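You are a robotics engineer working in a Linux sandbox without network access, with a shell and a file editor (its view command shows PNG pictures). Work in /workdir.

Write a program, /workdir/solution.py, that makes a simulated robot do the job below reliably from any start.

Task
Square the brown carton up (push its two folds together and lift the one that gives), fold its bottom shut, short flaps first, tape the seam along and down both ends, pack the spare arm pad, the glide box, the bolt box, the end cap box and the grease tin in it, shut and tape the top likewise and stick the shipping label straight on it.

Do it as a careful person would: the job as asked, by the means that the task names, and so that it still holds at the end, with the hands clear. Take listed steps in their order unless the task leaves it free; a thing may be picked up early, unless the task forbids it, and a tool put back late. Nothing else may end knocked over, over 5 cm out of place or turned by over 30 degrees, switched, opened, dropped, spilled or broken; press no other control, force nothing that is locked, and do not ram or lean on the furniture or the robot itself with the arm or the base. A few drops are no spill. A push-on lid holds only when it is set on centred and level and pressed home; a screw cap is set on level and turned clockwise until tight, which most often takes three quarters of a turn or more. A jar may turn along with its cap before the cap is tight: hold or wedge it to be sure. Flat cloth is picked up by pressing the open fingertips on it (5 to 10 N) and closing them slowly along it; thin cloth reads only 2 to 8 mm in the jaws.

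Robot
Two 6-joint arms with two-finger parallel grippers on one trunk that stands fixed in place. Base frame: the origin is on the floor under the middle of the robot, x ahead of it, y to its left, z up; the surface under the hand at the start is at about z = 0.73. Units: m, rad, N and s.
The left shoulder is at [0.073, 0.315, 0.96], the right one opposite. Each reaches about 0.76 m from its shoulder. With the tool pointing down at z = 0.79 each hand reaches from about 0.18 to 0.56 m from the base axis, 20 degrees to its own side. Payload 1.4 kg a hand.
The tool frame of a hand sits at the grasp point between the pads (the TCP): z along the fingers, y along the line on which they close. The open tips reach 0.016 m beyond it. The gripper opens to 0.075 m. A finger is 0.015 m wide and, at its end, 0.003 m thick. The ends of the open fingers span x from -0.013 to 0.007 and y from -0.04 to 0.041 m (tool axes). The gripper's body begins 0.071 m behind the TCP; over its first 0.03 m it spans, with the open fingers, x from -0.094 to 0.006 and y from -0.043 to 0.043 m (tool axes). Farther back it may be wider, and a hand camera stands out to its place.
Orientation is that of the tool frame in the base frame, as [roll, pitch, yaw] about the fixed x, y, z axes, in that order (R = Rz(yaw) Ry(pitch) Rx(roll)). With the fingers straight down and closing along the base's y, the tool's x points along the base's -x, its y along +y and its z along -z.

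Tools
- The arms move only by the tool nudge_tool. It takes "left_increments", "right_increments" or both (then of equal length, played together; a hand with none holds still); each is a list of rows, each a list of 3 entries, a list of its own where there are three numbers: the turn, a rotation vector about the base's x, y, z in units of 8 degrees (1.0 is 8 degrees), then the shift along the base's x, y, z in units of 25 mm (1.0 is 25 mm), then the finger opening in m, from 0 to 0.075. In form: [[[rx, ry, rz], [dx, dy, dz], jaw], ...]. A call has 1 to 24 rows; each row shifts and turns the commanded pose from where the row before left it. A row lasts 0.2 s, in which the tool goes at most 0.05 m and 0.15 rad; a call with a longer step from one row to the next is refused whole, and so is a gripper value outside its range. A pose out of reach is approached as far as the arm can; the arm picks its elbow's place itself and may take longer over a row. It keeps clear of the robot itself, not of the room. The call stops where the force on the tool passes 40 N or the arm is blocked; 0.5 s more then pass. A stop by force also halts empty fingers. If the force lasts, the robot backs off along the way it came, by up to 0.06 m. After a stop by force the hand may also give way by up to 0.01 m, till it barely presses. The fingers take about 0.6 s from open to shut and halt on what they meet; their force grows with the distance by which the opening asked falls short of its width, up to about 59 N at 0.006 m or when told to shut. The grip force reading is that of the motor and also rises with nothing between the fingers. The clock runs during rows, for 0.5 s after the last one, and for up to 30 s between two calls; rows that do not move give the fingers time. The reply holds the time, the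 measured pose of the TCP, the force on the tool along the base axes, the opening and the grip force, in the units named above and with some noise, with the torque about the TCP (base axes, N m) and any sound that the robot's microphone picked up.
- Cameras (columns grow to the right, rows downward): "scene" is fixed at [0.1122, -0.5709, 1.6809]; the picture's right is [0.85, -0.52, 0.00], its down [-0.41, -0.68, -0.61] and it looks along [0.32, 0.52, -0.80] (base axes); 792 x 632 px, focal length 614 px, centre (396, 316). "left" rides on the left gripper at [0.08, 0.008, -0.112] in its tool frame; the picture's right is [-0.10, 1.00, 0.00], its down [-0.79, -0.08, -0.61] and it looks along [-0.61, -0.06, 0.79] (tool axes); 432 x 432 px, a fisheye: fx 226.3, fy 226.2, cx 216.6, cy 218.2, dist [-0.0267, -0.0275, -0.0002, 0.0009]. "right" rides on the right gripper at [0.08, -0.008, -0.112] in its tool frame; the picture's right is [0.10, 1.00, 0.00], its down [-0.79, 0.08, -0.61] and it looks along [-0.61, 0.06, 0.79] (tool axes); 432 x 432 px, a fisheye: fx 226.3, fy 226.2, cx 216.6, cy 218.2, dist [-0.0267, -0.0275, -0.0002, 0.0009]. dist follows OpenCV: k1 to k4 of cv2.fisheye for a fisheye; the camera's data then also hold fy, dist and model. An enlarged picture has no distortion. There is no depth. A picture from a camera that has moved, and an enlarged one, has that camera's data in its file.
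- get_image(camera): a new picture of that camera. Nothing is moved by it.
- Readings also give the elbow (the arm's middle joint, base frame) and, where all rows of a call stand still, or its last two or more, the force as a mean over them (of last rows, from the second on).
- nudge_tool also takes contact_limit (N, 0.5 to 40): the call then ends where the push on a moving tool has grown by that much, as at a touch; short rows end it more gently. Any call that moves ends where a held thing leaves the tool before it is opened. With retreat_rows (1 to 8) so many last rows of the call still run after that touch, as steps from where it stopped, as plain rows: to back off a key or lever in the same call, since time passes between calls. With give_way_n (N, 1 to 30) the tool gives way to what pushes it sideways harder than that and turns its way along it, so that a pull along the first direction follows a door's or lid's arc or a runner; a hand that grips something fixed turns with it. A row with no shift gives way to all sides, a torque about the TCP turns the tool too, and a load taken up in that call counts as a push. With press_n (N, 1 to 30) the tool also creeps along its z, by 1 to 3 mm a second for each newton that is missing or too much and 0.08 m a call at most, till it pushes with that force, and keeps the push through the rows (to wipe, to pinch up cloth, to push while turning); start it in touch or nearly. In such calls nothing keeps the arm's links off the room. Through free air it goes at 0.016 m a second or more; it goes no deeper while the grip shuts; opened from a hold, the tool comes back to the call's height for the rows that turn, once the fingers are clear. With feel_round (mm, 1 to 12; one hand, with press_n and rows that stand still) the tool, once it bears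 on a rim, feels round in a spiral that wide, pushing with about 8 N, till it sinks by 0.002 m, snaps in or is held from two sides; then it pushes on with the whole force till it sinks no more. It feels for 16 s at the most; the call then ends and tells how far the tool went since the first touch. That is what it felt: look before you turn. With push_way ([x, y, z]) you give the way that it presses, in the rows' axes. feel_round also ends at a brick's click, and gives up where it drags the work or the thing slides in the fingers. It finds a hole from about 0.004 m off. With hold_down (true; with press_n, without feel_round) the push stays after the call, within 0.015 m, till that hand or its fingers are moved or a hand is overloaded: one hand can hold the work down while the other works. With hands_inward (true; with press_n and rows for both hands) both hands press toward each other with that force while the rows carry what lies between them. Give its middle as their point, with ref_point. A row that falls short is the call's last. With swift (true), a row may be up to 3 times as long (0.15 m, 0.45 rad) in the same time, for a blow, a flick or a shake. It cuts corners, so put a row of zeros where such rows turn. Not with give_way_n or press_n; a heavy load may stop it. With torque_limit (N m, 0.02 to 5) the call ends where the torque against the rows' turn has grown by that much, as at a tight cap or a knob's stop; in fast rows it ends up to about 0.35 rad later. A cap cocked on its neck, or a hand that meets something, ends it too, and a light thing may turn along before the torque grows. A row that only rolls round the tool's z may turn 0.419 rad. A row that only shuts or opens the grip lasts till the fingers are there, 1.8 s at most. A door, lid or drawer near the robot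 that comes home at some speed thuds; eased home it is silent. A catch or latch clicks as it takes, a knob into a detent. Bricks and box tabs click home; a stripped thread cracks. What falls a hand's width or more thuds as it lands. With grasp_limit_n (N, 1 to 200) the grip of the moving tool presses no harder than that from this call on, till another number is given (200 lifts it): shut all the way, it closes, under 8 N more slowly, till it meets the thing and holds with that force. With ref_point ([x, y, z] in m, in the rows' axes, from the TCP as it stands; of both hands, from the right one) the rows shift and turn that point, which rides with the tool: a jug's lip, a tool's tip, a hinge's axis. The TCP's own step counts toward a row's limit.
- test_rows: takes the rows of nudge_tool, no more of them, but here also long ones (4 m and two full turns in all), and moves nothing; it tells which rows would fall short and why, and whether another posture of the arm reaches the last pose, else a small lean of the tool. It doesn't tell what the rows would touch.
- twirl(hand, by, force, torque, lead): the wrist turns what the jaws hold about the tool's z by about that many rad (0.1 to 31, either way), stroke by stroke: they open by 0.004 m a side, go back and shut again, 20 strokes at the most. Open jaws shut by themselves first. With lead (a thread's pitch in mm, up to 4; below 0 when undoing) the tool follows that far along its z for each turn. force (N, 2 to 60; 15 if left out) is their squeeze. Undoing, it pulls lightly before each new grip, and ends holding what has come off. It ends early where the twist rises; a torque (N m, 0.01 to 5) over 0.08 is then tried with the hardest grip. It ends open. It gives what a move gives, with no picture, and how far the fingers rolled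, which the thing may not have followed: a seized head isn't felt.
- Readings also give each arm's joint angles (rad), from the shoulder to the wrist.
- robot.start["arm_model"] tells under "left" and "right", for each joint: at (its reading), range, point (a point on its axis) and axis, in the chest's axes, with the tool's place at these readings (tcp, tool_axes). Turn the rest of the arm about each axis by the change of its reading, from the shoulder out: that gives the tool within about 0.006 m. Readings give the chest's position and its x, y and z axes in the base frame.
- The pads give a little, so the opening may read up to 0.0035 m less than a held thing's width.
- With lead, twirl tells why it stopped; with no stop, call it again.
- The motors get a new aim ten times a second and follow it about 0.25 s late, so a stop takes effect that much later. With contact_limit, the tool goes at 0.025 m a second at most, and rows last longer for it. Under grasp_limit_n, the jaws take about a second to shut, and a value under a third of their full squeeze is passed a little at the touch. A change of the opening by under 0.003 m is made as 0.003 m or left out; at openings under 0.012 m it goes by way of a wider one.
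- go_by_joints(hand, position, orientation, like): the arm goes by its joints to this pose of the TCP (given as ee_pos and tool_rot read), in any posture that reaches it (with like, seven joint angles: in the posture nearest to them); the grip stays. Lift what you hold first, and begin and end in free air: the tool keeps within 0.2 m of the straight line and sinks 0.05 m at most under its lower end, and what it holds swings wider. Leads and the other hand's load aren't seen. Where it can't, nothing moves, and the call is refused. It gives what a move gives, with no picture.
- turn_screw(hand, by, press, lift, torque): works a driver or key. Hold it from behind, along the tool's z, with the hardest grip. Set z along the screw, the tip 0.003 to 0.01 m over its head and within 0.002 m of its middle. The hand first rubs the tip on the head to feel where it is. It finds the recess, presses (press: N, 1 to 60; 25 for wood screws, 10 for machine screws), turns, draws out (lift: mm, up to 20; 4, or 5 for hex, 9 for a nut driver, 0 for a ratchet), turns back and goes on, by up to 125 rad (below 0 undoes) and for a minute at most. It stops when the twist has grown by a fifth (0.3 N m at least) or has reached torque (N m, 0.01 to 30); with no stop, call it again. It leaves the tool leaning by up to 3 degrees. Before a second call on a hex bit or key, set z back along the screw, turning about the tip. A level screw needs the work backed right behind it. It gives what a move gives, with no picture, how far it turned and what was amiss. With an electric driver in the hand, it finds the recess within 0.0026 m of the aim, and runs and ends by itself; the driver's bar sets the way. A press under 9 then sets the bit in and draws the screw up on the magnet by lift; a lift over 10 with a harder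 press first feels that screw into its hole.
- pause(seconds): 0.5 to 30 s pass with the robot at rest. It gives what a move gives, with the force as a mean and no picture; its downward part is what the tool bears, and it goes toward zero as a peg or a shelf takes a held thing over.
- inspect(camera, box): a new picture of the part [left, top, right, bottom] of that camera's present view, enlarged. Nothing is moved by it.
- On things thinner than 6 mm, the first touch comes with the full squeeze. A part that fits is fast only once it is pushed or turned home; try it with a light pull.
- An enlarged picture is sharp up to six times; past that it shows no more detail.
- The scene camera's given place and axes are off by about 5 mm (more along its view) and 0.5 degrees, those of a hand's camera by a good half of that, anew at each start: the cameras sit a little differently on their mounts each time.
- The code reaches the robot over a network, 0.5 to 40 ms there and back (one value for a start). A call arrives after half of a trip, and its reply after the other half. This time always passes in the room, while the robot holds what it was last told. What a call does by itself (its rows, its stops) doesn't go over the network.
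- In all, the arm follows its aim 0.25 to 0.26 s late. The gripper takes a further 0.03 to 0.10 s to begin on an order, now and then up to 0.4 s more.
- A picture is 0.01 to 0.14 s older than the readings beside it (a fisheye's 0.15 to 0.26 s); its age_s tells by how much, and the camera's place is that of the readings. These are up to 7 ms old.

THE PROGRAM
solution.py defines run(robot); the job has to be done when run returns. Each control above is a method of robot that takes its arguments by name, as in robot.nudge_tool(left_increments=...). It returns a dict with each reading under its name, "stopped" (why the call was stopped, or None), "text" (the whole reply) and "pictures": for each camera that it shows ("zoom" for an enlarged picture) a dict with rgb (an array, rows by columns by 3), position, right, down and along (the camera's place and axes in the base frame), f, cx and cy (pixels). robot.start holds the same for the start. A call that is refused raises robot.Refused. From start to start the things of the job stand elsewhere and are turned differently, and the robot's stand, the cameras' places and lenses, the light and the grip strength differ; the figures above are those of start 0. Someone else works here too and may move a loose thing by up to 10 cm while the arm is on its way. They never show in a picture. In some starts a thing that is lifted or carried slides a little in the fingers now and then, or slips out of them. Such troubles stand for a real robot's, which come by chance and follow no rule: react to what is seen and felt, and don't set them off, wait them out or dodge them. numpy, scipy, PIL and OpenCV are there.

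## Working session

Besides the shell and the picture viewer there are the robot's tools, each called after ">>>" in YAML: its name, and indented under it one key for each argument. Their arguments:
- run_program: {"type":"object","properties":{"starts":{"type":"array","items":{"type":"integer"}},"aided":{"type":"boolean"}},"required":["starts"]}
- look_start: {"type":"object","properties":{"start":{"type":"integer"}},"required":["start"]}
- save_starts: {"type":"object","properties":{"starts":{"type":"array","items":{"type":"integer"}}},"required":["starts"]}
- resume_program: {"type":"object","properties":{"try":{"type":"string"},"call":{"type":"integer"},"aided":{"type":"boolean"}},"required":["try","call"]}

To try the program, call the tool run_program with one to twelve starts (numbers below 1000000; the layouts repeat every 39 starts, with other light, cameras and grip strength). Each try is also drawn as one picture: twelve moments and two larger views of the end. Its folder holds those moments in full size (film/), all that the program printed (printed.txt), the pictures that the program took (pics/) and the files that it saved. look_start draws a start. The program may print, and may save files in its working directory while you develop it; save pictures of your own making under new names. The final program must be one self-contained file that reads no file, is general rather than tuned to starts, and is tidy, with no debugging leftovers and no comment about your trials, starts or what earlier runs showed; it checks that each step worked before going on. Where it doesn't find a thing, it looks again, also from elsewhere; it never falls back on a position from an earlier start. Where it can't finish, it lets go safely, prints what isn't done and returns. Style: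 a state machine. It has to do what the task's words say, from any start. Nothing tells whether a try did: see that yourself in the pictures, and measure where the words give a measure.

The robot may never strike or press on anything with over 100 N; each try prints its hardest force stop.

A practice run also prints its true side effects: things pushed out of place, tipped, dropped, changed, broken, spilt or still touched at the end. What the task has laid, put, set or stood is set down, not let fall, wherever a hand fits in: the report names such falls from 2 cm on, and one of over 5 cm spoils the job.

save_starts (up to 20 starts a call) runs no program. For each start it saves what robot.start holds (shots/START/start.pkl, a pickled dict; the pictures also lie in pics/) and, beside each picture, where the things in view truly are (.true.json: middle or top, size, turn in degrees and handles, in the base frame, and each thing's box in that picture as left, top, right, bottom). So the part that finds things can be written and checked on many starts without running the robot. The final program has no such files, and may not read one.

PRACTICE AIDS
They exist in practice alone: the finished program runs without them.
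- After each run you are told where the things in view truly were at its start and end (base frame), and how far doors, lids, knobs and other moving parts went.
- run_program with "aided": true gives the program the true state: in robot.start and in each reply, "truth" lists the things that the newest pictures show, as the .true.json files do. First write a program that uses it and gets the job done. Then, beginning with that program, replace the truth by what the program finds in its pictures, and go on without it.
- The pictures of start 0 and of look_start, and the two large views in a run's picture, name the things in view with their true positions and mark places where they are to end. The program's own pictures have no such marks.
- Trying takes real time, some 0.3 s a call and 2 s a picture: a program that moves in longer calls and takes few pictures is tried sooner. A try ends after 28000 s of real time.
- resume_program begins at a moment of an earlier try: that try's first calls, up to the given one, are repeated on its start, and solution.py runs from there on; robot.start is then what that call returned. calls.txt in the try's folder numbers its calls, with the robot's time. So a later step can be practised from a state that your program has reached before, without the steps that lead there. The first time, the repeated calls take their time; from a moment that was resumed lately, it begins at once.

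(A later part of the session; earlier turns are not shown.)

```bash
cd /workdir; ls; wc -l src/*.py; ls dev; cat dev/dd
```

```text
dev
pics
runs
shots
solution.py
src
src_old_1914
start0
view
   315 src/arms.py
    57 src/body.py
   222 src/eyes.py
   120 src/geometry.py
   859 src/job.py
   121 src/poses.py
   112 src/shapes.py
   262 src/vision.py
  2068 total
body.py
build.py
cams.pkl
carton.py
common.py
d1.py
dd
dry.py
e1.py
e10.py
e11.py
e12.py
e13.py
e14.py
e15.py
e16.py
e17.py
e2.py
e3.py
e4.py
e5.py
e6.py
e7.py
e8.py
e9.py
eye0.py
f1.py
fit1.py
fit2.py
g
gun.py
job0.py
job1.py
job2.py
kin.py
l
lab.py
layouts.py
leaflets.pkl
map.py
mk.py
montage.py
o
ov.py
p
pc
q.py
rig0.py
s1.py
s2.py
s3.py
s4.py
s5.py
scan1.py
scan10.py
scan11.py
scan2.py
scan3.py
scan4.py
scan5.py
scan6.py
scan7.py
scan8.py
scan9.py
spy.py
sub.py
t1.py
t10.py
t11.py
t12.py
t13.py
t14.py
t2.py
t20.py
t21.py
t22.py
t23.py
t24.py
t25.py
t3.py
t30.py
t31.py
t32.py
t33.py
t34.py
t4.py
t5.py
t6.py
t7.py
t8.py
t9.py
truth.py
v
x_probe.py
x_probe2.py
x_probe3.py
x_pull.py
#!/bin/bash
export OMP_NUM_THREADS=1 OPENBLAS_NUM_THREADS=1; cd /workdir
echo ${@:-0 1 2 3 4 5 6 7 8 9 10 11 12 13 14 15 16 17 18 19} | tr ' ' '\n' | xargs -P2 -I{} sh -c 'python3 dev/dry.py {} > /tmp/dry_{}.txt 2>&1'
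for n in ${@:-0 1 2 3 4 5 6 7 8 9 10 11 12 13 14 15 16 17 18 19}; do grep -v calls /tmp/dry_$n.txt | uniq; done
```

```bash
cd /workdir; sed -n 1,520p src/job.py
```

```text
# ---------------------------------------------------------------- the job

LEANS = range(4, 60, 2)
PIVOT, RETRIES = 0.036, 3
SHUT = dict(left=0, right=0)
# For each thing that is picked up: its width between the jaws, its weight and the squeeze that it bears.
HANDLING = {'gun': (0.022, 4.3, 200), 'spare arm pad': (0.05, 2.0, 20), 'glide box': (0.05, 2.4, 12),
            'bolt box': (0.04, 1.0, 12), 'end cap box': (0.04, 2.0, 12), 'grease tin': (0.052, 1.0, 12)}
# The load goes in as two stacks in the middle, out of the flaps' way. For each thing: its place in the carton, and
# the hand's lean and offset on it with which both the wrist and the camera clear the short flaps.
PACKING = {'spare arm pad': ((0.034, -0.02, 0.0), 14, 0.006), 'glide box': ((-0.034, -0.007, 0.0), 7, 0.01),
           'bolt box': ((0.034, -0.003, 0.024), 0, 0.006), 'end cap box': ((-0.034, -0.002, 0.038), 7, 0.011),
           'grease tin': ((0.034, -0.002, 0.054), 0, 0.002)}
STEPS = (('square the carton up', 'fold the bottom shut', 'tape the bottom') + tuple(f'pack the {name}' for name in ITEMS)
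         + ('put the order board back', 'fold the top shut', 'tape the top', 'put the tape gun back', 'stick the label on'))
# The strokes that fold two opposite flaps, the left hand's and the right hand's. For each: the flap's angle,
# how far from its crease it is pushed, and how hard. Each hand braces the carton against the other.
SHORT_STROKES = np.array([[key, key] for key in ((0, 0.068, 0), (18, 0.067, 3), (45, 0.064, 3.3), (75, 0.061, 3.3),
                                                 (110, 0.058, 3), (140, 0.056, 2.5))])
LONG_STROKES = np.array([[(0, 0.075, 0), (0, 0.05, 0)], [(16, 0.075, 5.2), (10, 0.05, 5)], [(34, 0.074, 5.4), (10, 0.05, 4.5)],
                         [(24, 0.074, 2), (4, 0.05, 2)], [(24, 0.05, 2), (4, 0.075, 1.5)], [(30, 0.05, 6), (16, 0.075, 5.2)],
                         [(30, 0.05, 5), (50, 0.072, 5.5)], [(20, 0.052, 1), (36, 0.072, 1.5)], [(20, 0.077, 1), (36, 0.074, 1.5)],
                         [(32, 0.075, 5.4), (48, 0.073, 5.2)], [(50, 0.072, 5.6), (52, 0.07, 5.6)],
                         [(70, 0.068, 5.8), (70, 0.067, 5.8)], [(90, 0.066, 6), (90, 0.066, 6)]])
KEPT_BEND = 0.61


def packing_grips(name):
    """The ways to hold a thing across its width."""
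    (body,), (_, lean, offset) = SHAPES[name], PACKING[name]
    grip = tool((offset, 0, 2 * body.half[2] + 0.002), (np.tan(lean * DEG), 0, -1), -X)
    return [turn(a * DEG * Z) @ grip for a in range(0, 360, 45 if body.disc else 180)]


class Job:
    """The states of the job: each does one step, checks it and names the next."""

    def __init__(self, robot):
        self.arms = Arms(robot)
        self.eyes = Eyes(robot, self.arms)
        self.home, self.done, self.tries, self.failed = {}, set(), Counter(), None
        self.bent = np.zeros((2, 2))

    def unpacked(self):
        return [name for name in ITEMS if name not in self.eyes.load]

    def end(self):
        return 'top' if self.eyes.carton.stance == ON_BOTTOM else 'bottom'

    def travel(self, goals, jaws=None):
        """Moves through free air, keeping high beyond the order board, where other things lie."""
        held = [self.arms[hand].held.name for hand in HANDS if self.arms[hand].held]
        beyond = box(shift(0.6, self.eyes.things.get('order board', shift(Y))[1, 3] + 0.45, TABLE), (0.8, 0.4, 0.26), GREY)
        self.arms.travel(goals, self.eyes.parts(*held) + self.eyes.leaflet + [beyond], jaws)

    def park(self, *hands):
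        self.travel({hand: park(hand) for hand in hands})

    def look_at_carton(self, *hands, **unsure):
        views = self.eyes.overlook(self.eyes.carton.middle()[:3, 3], 0.3) + self.eyes.look(*hands)
        return self.eyes.find_carton(views, **unsure)

    def go_to_carton(self, goals, jaws, **unsure):
        """Takes the hands to the carton, and finds it from there, where it should still be."""
        before = self.eyes.carton.place
        self.travel(goals, jaws)
        if pieces_between(before, self.look_at_carton(*HANDS, **unsure).place, 0.025, 0.2) > 1:
            raise Trouble('the carton has been moved')
        return self.eyes.carton

    def look_at(self, name, *hands, sure=True):
        return self.eyes.find(name, self.eyes.overlook(self.eyes.things[name][:3, 3], 0.25) + self.eyes.look(*hands), sure)

    def look_at_board(self, guess):
        """Finds the order board near a guess; what lies on it has gone along."""
        things = self.eyes.things
        before, things['order board'] = things['order board'], guess
        riders = {name: inv(before) @ things[name] for name in self.unpacked() if things[name][2, 3] > TABLE + BOARD / 2}
        things.update({name: guess @ pose for name, pose in riders.items()})
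        board = self.look_at('order board', 'left', sure=False)
        things.update({name: board @ pose for name, pose in riders.items()})
        return board

    def expect(self, **changes):
        """Notes what a move should have made of the carton, for the next look to start from."""
        self.eyes.carton = self.eyes.carton._replace(**changes)

    def corridor(self, x):
        """The place midway between the two boards at x, turned along them."""
        lines = []
        for name, side in (('order board', 1), ('packing board', -1)):
            board = self.eyes.things[name]
            slope = np.tan(heading(board))
            across = SHAPES[name][0].half[1] * np.hypot(1, slope)
            lines.append((board[1, 3] + slope * (x - board[0, 3]) - side * across, np.arctan(slope)))
        return level(x, *np.mean(lines, 0))

    def flat_place(self):
        """Where the carton is opened: between the boards, and as far off as suits the arms and the leaflet allows."""
        edge = chain((CREASES[0] + FLAP, RIGHT_FOLD, 0.005), (CREASES[0] + FLAP, LEFT_FOLD, 0.005), 0, 40)
        places = [self.corridor(x) @ shift(0, WIDTH / 2 - 0.004, 0) for x in np.arange(0.548, 0.47, -0.004)]
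        return max(places, key=lambda place: min(clearance(moved(place, edge), self.eyes.leaflet), 0.012))

    def station(self):
        """Where the carton stands while it is shut and taped: there both hands get at its flaps and its seam."""
        x, aside = (0.42, 0) if self.unpacked() else (0.46, -0.04)
        y = np.clip(self.corridor(0.45)[1, 3] + aside, -0.05, 0.04)
        return level(x, y, (54 + 130 * y) * DEG)

    def gun_rest(self):
        """Where the gun lies between its uses: on its board and across the arm, so that it can be taken either way round."""
        things, rests = self.eyes.things, []
        for across in np.linspace(-0.005, 0.035, 9):
            x, y, z = apply(things['packing board'], (-0.115, across, BOARD + GUN_HEIGHT))
            bearing = np.arctan2(y - SHOULDER['right'][1], x - SHOULDER['right'][0])
            rests.append(level(x, y, bearing + 67 * DEG, z) @ shift(-SHAPES['gun'][0].pose[:3, 3] * [1, 1, 0]))
        return max(rests, key=lambda rest: min(clearance(moved(rest, GUN_BALLS), placed(things['feeder'], SHAPES['feeder'])), 0.01))

    def take(self, hand, name, grips):
        """Picks a thing up from above, by that one of the grips which the arm reaches best."""
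        arms, arm = self.arms, self.arms[hand]
        width, weight, squeeze = HANDLING[name]
        others = self.eyes.parts(name, 'order board', 'packing board')
        for _ in range(3):
            pose = self.eyes.things[name]
            grip = max(grips, key=lambda grip: arm.ease(pose @ grip, others))
            angles = arm.angles(pose @ grip)[0]
            jaw = max(np.linspace(0.075, min(width + 0.028, 0.075), 4), key=lambda jaw: min(clearance(arm.balls(angles, jaw), others), 0.002))
            self.travel({hand: arm.above(pose @ grip, 0.08)}, {hand: jaw})
            goal = self.look_at(name, hand) @ grip
            if pieces_between(pose @ grip, goal, 0.02, 0.25) == 1:
                break
        for height, step in ((0.04, 0.02), (0.0, 0.01)):
            arms.move({hand: raised(goal, height)}, step)
            say('down%.0f' % (jaw * 1000), hand)  # dev
            if np.linalg.norm((arms.pose(hand) - goal)[:3, 3] - height * Z) > 0.014:
                raise Trouble(f"the jaws don't get round the {name}")
            arms.settle(hand)
        self.home.setdefault(name, self.eyes.things[name])
        arms.stay(5, jaws={hand: 0}, grasp_limit_n=squeeze)
        say('grip', hand)  # dev
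        if abs(arms.opening(hand) - width) > 0.006:
            raise Trouble(f'the jaws missed the {name}')
        # The jaws have brought the thing to their middle; along and across them it has stayed where it was.
        seat = shift(apply(inv(arms.pose(hand)), goal[:3, 3]) * (1, 0, 1)) @ inv(grip)
        arm.held = Held(name, seat, GUN_BALLS if name == 'gun' else cover(SHAPES[name][0]), weight)
        arms.move({hand: arm.above(arm.goal, 0.05)})

    def put(self, hand, pose, wider):
        """Sets down what a hand holds close over its place, and opens the jaws by so much."""
        arms, arm = self.arms, self.arms[hand]
        name, goal = arm.held.name, pose @ inv(arm.held.pose)
        arms.move({hand: raised(goal, 0.012)}, 0.018)
        arms.settle(hand)
        arms.move({hand: raised(goal, -0.003)}, 0.006)
        say('set', hand)  # dev
        if (arms.pose(hand) - goal)[2, 3] > 0.016:
            raise Trouble(f'something is in the way of the {name}')
        self.eyes.things[name], arm.held, arm.point = pose, None, TIP * Z
        arms.stay(3, jaws={hand: HANDLING[name][0] + wider})

    def move_gun(self, pose, grips=(CARRYING_GRIP, TAPING_GRIP)):
        """Lays the gun at a place, unless it lies there."""
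        arm = self.arms['right']
        if not arm.held:
            if pieces_between(self.look_at('gun', 'right'), pose, 0.02, 0.2) == 1:
                return
            self.take('right', 'gun', grips)
        self.travel(dict(right=arm.above(pose @ inv(arm.held.pose), 0.05)))
        self.eyes.find_held('right', self.eyes.overlook(pose[:3, 3], 0.25) + self.eyes.look('right'))
        self.put('right', pose, 0.028)
        self.arms.move(dict(right=arm.above(arm.goal, 0.08)))
        if pieces_between(self.look_at('gun', 'right'), pose, 0.025, 0.3) > 1:
            raise Trouble("the gun doesn't lie where it was set")

    def haul(self, spots, start, goal, press):
        """Takes a thing over the table from start to goal by fingertips at spots(hand, place), which push as press() tells."""
        arms, hands = self.arms, list(press())

        def lags():
            return np.array([(arms[h].goal - arms.pose(h))[:3, 3] * [1, 1, 0] for h in hands])

        arms.play({h: [spots(h, start)] * 4 for h in hands}, pushes=press())
        count, at_rest, pulls = pieces_between(start, goal, 0.03, 0.15), lags(), np.zeros((len(hands), 3))
        for k in range(count + 4):
            places = [blend(start, goal, min(1, (k + i / 3) / count)) for i in (1, 2, 3)]
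            arms.play({h: [spots(h, place) for place in places] for h in hands}, rest=0,
                      pushes={h: press()[h] + pull for h, pull in zip(hands, pulls)})
            note('  haul', lag=((lags() - at_rest) * 1000).round()[:, :2].ravel(), pull=pulls[:, :2].ravel())  # dev
            if k >= count - 1 and np.abs(lags() - at_rest).max() < 0.006:
                break
            # The harder a hand presses, the softer its wrist is sideways.
            pulls = np.clip(pulls + 380 / np.linalg.norm(press()[hands[0]]) * (lags() - at_rest), -6, 6)
        arms.ease_off(*hands)

    def drag(self, hands, spots, start, goal, weight):
        """Drags a flat thing under fingertips that spots(hand, place, height) sets on it."""
        arms, press = self.arms, 3 + weight
        arms.move({h: [spots(h, start, 0.015), spots(h, start, -0.002)] for h in hands}, 0.012)
        ways = {h: (spots(h, goal, 0) - spots(h, start, 0))[:3, 3] * [1, 1, 0] for h in hands}
        pushes = {h: 0.28 * (press + weight) * way / max(np.linalg.norm(way), 0.02) - press * Z for h, way in ways.items()}
        self.haul(lambda h, place: spots(h, place, -0.002), start, goal, lambda: pushes)
        arms.move({h: arms[h].above(arms.pose(h), 0.06) for h in hands})

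    def move_board(self, goal):
        """Drags the order board, with what lies on it, under a fingertip set where there is room."""
        arm, before, parts = self.arms['left'], self.eyes.things['order board'], self.eyes.parts('order board')
        spots = [np.sign(before[0, 0]) * vec(x, y, 0) for x in np.linspace(0, -0.075, 11) for y in (0, -0.012, 0.012)]
        spot = max(spots, key=lambda spot: min(clearance(moved(before, np.array([[*spot[:2], 0.03, 0]])), parts), 0.04))

        def tip(hand, place, height):
            point = apply(place, spot + (BOARD + height) * Z)
            return arm.eased(lambda lean: slanted(hand, np.eye(4), point, lean, 0, Y if goal[1, 3] < 0.33 else -Y))

        self.travel(dict(left=tip('left', before, 0.06)), dict(left=0))
        start = self.look_at_board(before)
        if pieces_between(start, before, 0.012, 0.1) > 1:
            raise Trouble('the order board has been moved')
        self.drag(['left'], tip, start, goal, 4.5 + sum(HANDLING[name][1] for name in self.unpacked()))
        if pieces_between(self.look_at_board(blend(start, goal, 0.7)), goal, 0.025, 0.3) > 1:
            raise Trouble("the order board didn't follow")

    def clasp(self, height, goal, goal_height):
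        """Sets both hands' fingertips on the long walls of the standing carton. Returns their poses by place and height."""
        arms, place = self.arms, self.eyes.carton.place
        ends = ((place, height), (goal, goal_height))
        swings = {h: arms[h].easiest(lambda s: [on_long_wall(h, *end, s) for end in ends], sorted(range(-40, 75, 5), key=lambda s: abs(s - first)))
                  for h, first in (('left', 45), ('right', 20))}

        def tips(hand, place, height, out=0.0, spin=0):
            return on_long_wall(hand, place, height, swings[hand] - SIDE[hand] * spin, out)

        place = self.go_to_carton({h: tips(h, place, height + 0.02, 0.03) for h in HANDS}, SHUT, flaps=0.05).place
        arms.move({h: tips(h, place, height, 0.015) for h in HANDS})
        arms.settle(*HANDS)
        arms.move({h: tips(h, place, height) for h in HANDS}, 0.008)
        return tips

    def inward(self, force):
        """Pushes of the two hands toward each other."""
        way = unit(self.arms.tip('right') - self.arms.tip('left'))
        return dict(left=force * way, right=-force * way)

    def unclasp(self):
        arms, out = self.arms, self.inward(-0.025)
        arms.ease_off(*HANDS)
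        arms.move({h: [shift(out[h] + up * Z) @ arms[h].goal for up in (0.003, 0.03)] for h in HANDS})

    def slide(self, goal, slack=1):
        """Slides the standing carton to a place, unless it is there."""
        for _ in range(3):
            if pieces_between(self.eyes.carton.place, goal, 0.012 * slack, 0.09 * slack) == 1:
< truncated lines 255-266 >
...ing, and learns from the same pictures how arms and cameras stray."""
        arms, eyes = self.arms, self.eyes
        self.park(*HANDS)
        views = eyes.look(*CAMERAS)
        eyes.first_look(views)
        eyes.calibrate(views, (14, 10, 7, 5, 3))
        eyes.find_small_things(views)
        middle = eyes.carton.middle()[:3, 3]
        for view in SURVEY:
            self.travel({h: arms[h].eased(lambda more: survey_pose(h, middle, view, more), range(0, 50, 5)) for h in HANDS})
            views += eyes.look(*HANDS)
        self.travel({hand: park(hand) for hand in HANDS}, SHUT)
        for hand in HANDS:
            eyes.sight_fingertips(hand, views)
        for pose in (eyes.carton.middle(), eyes.things['order board'], eyes.things['packing board']):
            views += eyes.overlook(pose[:3, 3], 0.25)
        eyes.calibrate(views, (10, 7, 5, 3))
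        eyes.find_small_things(views[:3] + views[-5:])
        met = eyes.calibrate(views, (4, 3, 2, 1.5, 1.3))
        note('survey', met=met, views=views)  # dev
        if met < WELL_MET:
            raise Trouble("the pictures don't agree")
        eyes.find_leaflet(views[:3] + views[-5:], views)
        return 'turn_gun'

    def turn_gun(self):
        """Turns the gun on its board, out of the carton's way and to where it can be taken for taping."""
        self.move_gun(self.gun_rest())
        return 'centre'

    def centre(self):
        """Drags the flat carton to the middle between the boards, where there is room at both folds."""
        arms, goal = self.arms, self.flat_place()
        spots = dict(left=(-0.02, 0.07, 0.01), right=(-0.02, -0.13, 0.014))

        def tips(hand, place, height, lean=None):
            return slanted(hand, place, spots[hand] + height * Z, lean or leans[hand], 10)

        place = self.look_at_carton(*HANDS).place
        for _ in range(3):
            if pieces_between(place, goal, 0.015, 0.1) == 1:
                break
            leans = {h: arms[h].easiest(lambda lean: [tips(h, p, 0.04, lean) for p in (place, goal)], LEANS) for h in HANDS}
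            place = self.go_to_carton({h: tips(h, place, 0.04) for h in HANDS}, SHUT).place
            self.drag(HANDS, tips, place, shift(0.005 * X) @ goal, 1)
            self.expect(place=goal)
            place = self.look_at_carton(*HANDS).place
        if pieces_between(place, goal, 0.025, 0.17) > 1:
            raise Trouble("the carton isn't between the boards")
        return 'squeeze'

    def at_fold(self, hand, place, y, z):
        """Shut fingertips beside the lying carton, toed in so that one corner of them meets its fold."""
        tilt, toe = dict(left=(24, 8), right=(16, -4))[hand]
        toed = place @ shift(-0.03, y, 0) @ turn(toe * DEG * Z)
        return self.arms[hand].eased(lambda lean: slanted(hand, toed, z * Z, lean, tilt), LEANS)

    def touch_down(self, place, spots):
        """Sets fingertips on the table beside the carton's folds, and tells where they are from its place."""
        arms = self.arms
        arms.move({h: self.at_fold(h, place, y, 0.02) for h, y in spots.items()})
        arms.settle(*spots)
        arms.move({h: self.at_fold(h, place, y, -0.002) for h, y in spots.items()}, 0.008)
        arms.stay(2, pushes={h: -3 * Z for h in spots})
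        return {h: apply(inv(place), arms.tip(h)) for h in spots}

    def squeeze(self):
        """Pushes the folds together till the carton gives, and lifts the right one."""
        arms, spots = self.arms, dict(left=LEFT_FOLD + 0.008, right=RIGHT_FOLD - 0.01)
        place = self.go_to_carton({h: self.at_fold(h, self.eyes.carton.place, spots[h], 0.035) for h in HANDS}, SHUT).place
        floor = self.touch_down(place, spots)['right'][2]

        def at(hand):
            return apply(inv(place), arms.tip(hand))

        # Only a push on the lower edge of the upper layer opens the carton: any higher or lower just tilts it.
        aim = floor + 0.012
        for _ in range(4):
            arms.move(dict(right=[self.at_fold('right', place, RIGHT_FOLD - out, aim) for out in (0.013, 0.008)]), 0.005,
                      pushes=dict(right=0 * Z))
            arms.move(dict(right=self.at_fold('right', place, RIGHT_FOLD + 0.009, aim)), 0.005)
            too_high = at('right')[2] - floor - 0.0102
            note('clamp', left=at('left') * 1000, right=at('right') * 1000, floor=floor * 1000, over=(at('right')[2] - floor) * 1000, span=(at('left') - at('right'))[1] * 1000)  # dev
            if abs(too_high) < 0.0018:
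                break
            aim -= 0.8 * too_high
        stop, grip, across = at('left'), at('right'), place[:3, 1]

        def press(force, openings, step=0.008):
            """Lifts the right fold under a push, and tells how much nearer the hands are than that push explains."""
            rights = [self.at_fold('right', place, *(grip + right_fold(a) + 0.00033 * force * Y)[1:]) for a in openings]
            arms.move(dict(left=self.at_fold('left', place, stop[1] - 0.00033 * force, stop[2] - 0.003), right=rights), step,
                      pushes=dict(left=-3 * Z - force * across, right=force * across))
            return np.linalg.norm(stop - grip) - np.linalg.norm(at('left') - at('right')) - 0.0008 * force

        most = min(17 + 4 * self.tries['squeeze'], 29)
        for force, opening in [(4, 2), (7, 3), (7, 11)] + [(force, 11) for force in np.linspace(10, most, most // 3 - 2)]:
            nearer = press(force, [opening])
            peek('f%d nearer %.1f' % (force, nearer * 1000))  # dev
            if nearer > 0.012:
                raise Trouble('a fingertip slipped off its fold')
        for force, opening in ((12, 16), (10, 22), (7, 35)):
            nearer = press(force, [opening])
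        peek('gave nearer %.1f' % (nearer * 1000))  # dev
        if nearer > 0.009:
            press(4, (40, 45, 50), 0.012)
            press(2, range(55, 86, 5), 0.012)
            peek('upright')  # dev
        press(0, range(80 if nearer > 0.009 else 30, 10, -10), 0.025)
        arms.ease_off(*HANDS)
        arms.move(dict(left=raised(arms.pose('left'), 0.04), right=shift(0.04 * Z - 0.015 * across) @ arms.pose('right')))
        guesses = [self.eyes.carton._replace(opening=a * DEG) for a in (4, 20)]
        if self.look_at_carton(*HANDS, guesses=guesses, opening=0.1).opening < 10 * DEG:
            raise Trouble("the carton didn't give")
        return 'square_up'

    def square_up(self):
        """Lifts the right fold till the carton is square, and on past that, so that it stays open."""
        arms, carton = self.arms, self.eyes.carton
        right, start = arms['right'], max(carton.opening / DEG - 5, 12)

        def held(place, opening, out=0.0):
            return right.eased(lambda lean: cradle(place, opening, lean, out), range(14, 60, 2))

        goals = dict(left=self.at_fold('left', carton.place, LEFT_FOLD + 0.008, 0.035), right=raised(held(carton.place, start, 0.02), 0.02))
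        place = self.go_to_carton(goals, dict(left=0, right=CRADLE_JAW), opening=0.05).place
        stop = self.touch_down(place, dict(left=LEFT_FOLD + 0.008))['left']
        arms.move(dict(right=held(place, start, 0.02)), 0.015)
        arms.move(dict(right=held(place, start, -0.005)), 0.01)
        place, across = place @ shift(0, stop[1] - LEFT_FOLD - 0.006, 0), place[:3, 1]
        arms.play(dict(right=[held(place, a) for a in np.arange(start + 3, 62, 4)]), pushes=dict(right=3 * across))
        arms.play(dict(right=[held(place, a) for a in range(62, 91, 4)]), pushes=dict(right=1.5 * across - 2 * Z))
        peek('ninety')  # dev
        arms.move(dict(left=self.at_fold('left', place, LEFT_FOLD + 0.006, 0.018), right=held(place, 90)), 0.008,
                  pushes=dict(left=0 * Z, right=1.5 * across - Z))
        place = place @ shift(0, np.clip(self.station()[1, 3] - place[1, 3], -0.16, 0), 0)
        arms.move(dict(left=self.at_fold('left', place, LEFT_FOLD + 0.004, 0.018), right=held(place, 90)), 0.012,
                  pushes=dict(left=-2.5 * across, right=2 * across - Z))
        self.expect(place=place, opening=np.pi / 2)
        carton = self.look_at_carton(*HANDS, opening=0.15)
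        if carton.opening < 70 * DEG:
            raise Trouble('the right fold slipped out of the hand')
        place = carton.place
        arms.play(dict(right=[held(place, a) for a in range(91, 96)]), pushes=dict(right=2 * across - 6 * Z))
        peek('shifted')  # dev
        arms.move(dict(left=self.at_fold('left', place, LEFT_FOLD + 0.06, 0.05)), pushes=dict(left=0 * Z))
        self.park('left')
        peek('alone')  # dev
        arms.play(dict(right=[held(place, a) for a in range(99, 115, 3)]), pushes=dict(right=across - 6 * Z))
        peek('114')  # dev
        arms.play(dict(right=[held(place, a) for a in range(116, 141, 4)]), pushes=dict(right=-2 * Z), rest=10)
        peek('over')  # dev
        arms.play(dict(right=[raised(held(place, a), 0.006) for a in range(136, 110, -4)]), pushes=dict(right=0 * Z), rest=0)
        arms.move(dict(right=right.above(held(place, 111), 0.06)), 0.015)
        guesses = [self.eyes.carton._replace(opening=a * DEG) for a in (25, 50, 75, 100)]
        if not 60 * DEG < self.look_at_carton(*HANDS, guesses=guesses, opening=0.15).opening < 115 * DEG:
            raise Trouble("the carton doesn't stay square")
        self.done.add('square the carton up')
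        return 'stand_up'

    def stand_up(self):
        """Takes the tube by its two short bottom flaps and stands it at the station, bottom up."""
        arms, carton, end = self.arms, self.eyes.carton, self.station()
        slopes = {h: arms[h].easiest(lambda s: pinch(h, carton.middle(), carton.opening, s, -0.015), range(26, 70, 2), 0.06)
                  for h in HANDS}
        carton = self.go_to_carton({h: pinch(h, carton.middle(), carton.opening, slopes[h], -0.015) for h in HANDS},
                                   dict(left=0.04, right=0.04), opening=0.1)
        for depth in (-0.01, PINCH_DEPTH):
            arms.move({h: pinch(h, carton.middle(), carton.opening, slopes[h], depth) for h in HANDS}, 0.012)
            arms.settle(*HANDS)
        arms.stay(5, jaws=SHUT, grasp_limit_n=20)
        say('pinch')  # dev
        start = level(*carton.middle()[:2, 3], heading(carton.place))

        def hold(hand, angle, lift):
            return pinch(hand, tipped(start, end, angle, lift), np.pi / 2, slopes[hand])

        def carry(stages):
            arms.move({h: [hold(h, *stage) for stage in stages] for h in HANDS})
            say('carried')  # dev
            peek('carried')  # dev
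            if min(map(arms.opening, HANDS)) < 0.001:
                raise Trouble('a flap slipped out of the jaws')

        carry([(a, 0.015) for a in range(4, 45, 4)] + [(48, 0.008), (50, 0)])
        for hand in HANDS:
            arms.stay(2, jaws={hand: 0.016})
            slopes[hand] = arms[hand].easiest(lambda s: [pinch(hand, tipped(start, end, a, 0.01), np.pi / 2, s) for a in (50, 80, 90)],
                                              sorted(range(-40, 28, 4), key=lambda s: abs(s + 24)))
            arms.move({hand: hold(hand, 50, 0)})
            arms.stay(4, jaws={hand: 0})
        carry([(a, min(0.014, (a - 46) / 1000)) for a in range(54, 91, 4)] + [(90, 0.003)])
        arms.stay(2, jaws=dict(left=0.03, right=0.03))
        arms.move({h: arms[h].above(arms[h].goal, 0.04) for h in HANDS})
        self.expect(place=end, stance=ON_FLAPS, opening=np.pi / 2)
        self.look_at_carton(*HANDS, opening=0.15)
        return 'fold_short'

    def bend(self, short, at, centre, strokes):
        """Pushes the short or the long flaps through strokes, with fingertips at(hand, angle, reach), and feels them go."""
        arms, bent = self.arms, self.bent[short].copy()
        for a, b in zip(strokes, strokes[1:]):
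            angles, reaches, forces = np.linspace(a, b, int(max(np.abs(b - a)[:, 0].max(), 12) / 4.5) + 1)[1:].T
            # A flap that was bent before pushes back only past the angle that it has kept.
            angles = np.maximum(angles, bent[:, None] * (KEPT_BEND + (1 - KEPT_BEND) * forces / strokes[..., 2].max()))
            arms.play({h: [at(h, *row) for row in zip(angles[i], reaches[i])] for i, h in enumerate(HANDS)}, rest=0,
                      pushes={h: -forces[i, :, None] * (np.outer(SIDE[h] * np.cos(angles[i] * DEG), centre[:3, short])
                                                        + np.outer(np.sin(angles[i] * DEG), Z)) for i, h in enumerate(HANDS)})
            angle, reach = np.transpose([flap_under(h, centre, short, arms.tip(h)) for h in HANDS])
            peek('stroke %d %d tips %.0f %.0f reach %.0f %.0f' % (*b[:, 0], *angle, *reach * 1000)) if b[:, 2].min() > 2 else 0  # dev
            if (reach < 0.6 * b[:, 1]).any() or (angle < b[:, 0] - 25).any():
                raise Trouble("a flap doesn't give")
            self.bent[short] = np.maximum(self.bent[short], np.minimum(angle, b[:, 0]) - 5)
        return angle

    def expect_flaps(self):
        """Notes how far the flaps stay bent by themselves."""
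        (back, front), (left, right) = np.minimum(KEPT_BEND * self.bent, 90)
        self.expect(flaps=vec(front, left, back, right) * DEG)

    def fold_short(self):
        """Folds the short flaps in, and keeps them bent well past flat till they hardly spring back."""
        self.slide(self.station(), 2)
        arms, centre = self.arms, self.eyes.carton.centre()

        def at(hand, angle, reach, *off):
            return arms[hand].eased(lambda lean: on_short_flap(hand, centre, angle, reach, lean, *off))

        centre = self.go_to_carton({h: at(h, 0, 0.068, 0.025) for h in HANDS}, SHUT, opening=0.05).centre()
        arms.move({h: at(h, 0, 0.068, 0.02) for h in HANDS})
        reached, aims = self.bend(1, at, centre, SHORT_STROKES), vec(140, 140)
        for _ in range(4):
            aims += np.clip(151 - reached, 0, 10)
            arms.play({h: [at(h, aim, 0.056)] * 3 for h, aim in zip(HANDS, aims)})
            reached = vec(*(flap_under(h, centre, 1, arms.tip(h))[0] for h in HANDS))
            peek('bend %.0f %.0f' % tuple(reached))  # dev
            if reached.min() > 147:
                break
        if reached.min() < 140:
            raise Trouble("a short flap doesn't go far enough")
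        arms.wait(30)
        peek('held')  # dev
        arms.play({h: [at(h, a, 0.058) for a in range(140, 59, -10)] for h in HANDS}, pushes={h: 0 * Z for h in HANDS})
        arms.move({h: arms[h].above(arms[h].goal, 0.06) for h in HANDS})
        self.bent[1] = reached
        self.expect_flaps()
        self.look_at_carton(*HANDS, opening=0.03, flaps=0.05)
        return 'fold_long'

    def fold_long(self):
        """Folds the long flaps by turns, and creases them."""
        self.slide(self.station(), 2.5)
        arms, centre = self.arms, self.eyes.carton.centre()

        def at(hand, angle, reach, *off):
```

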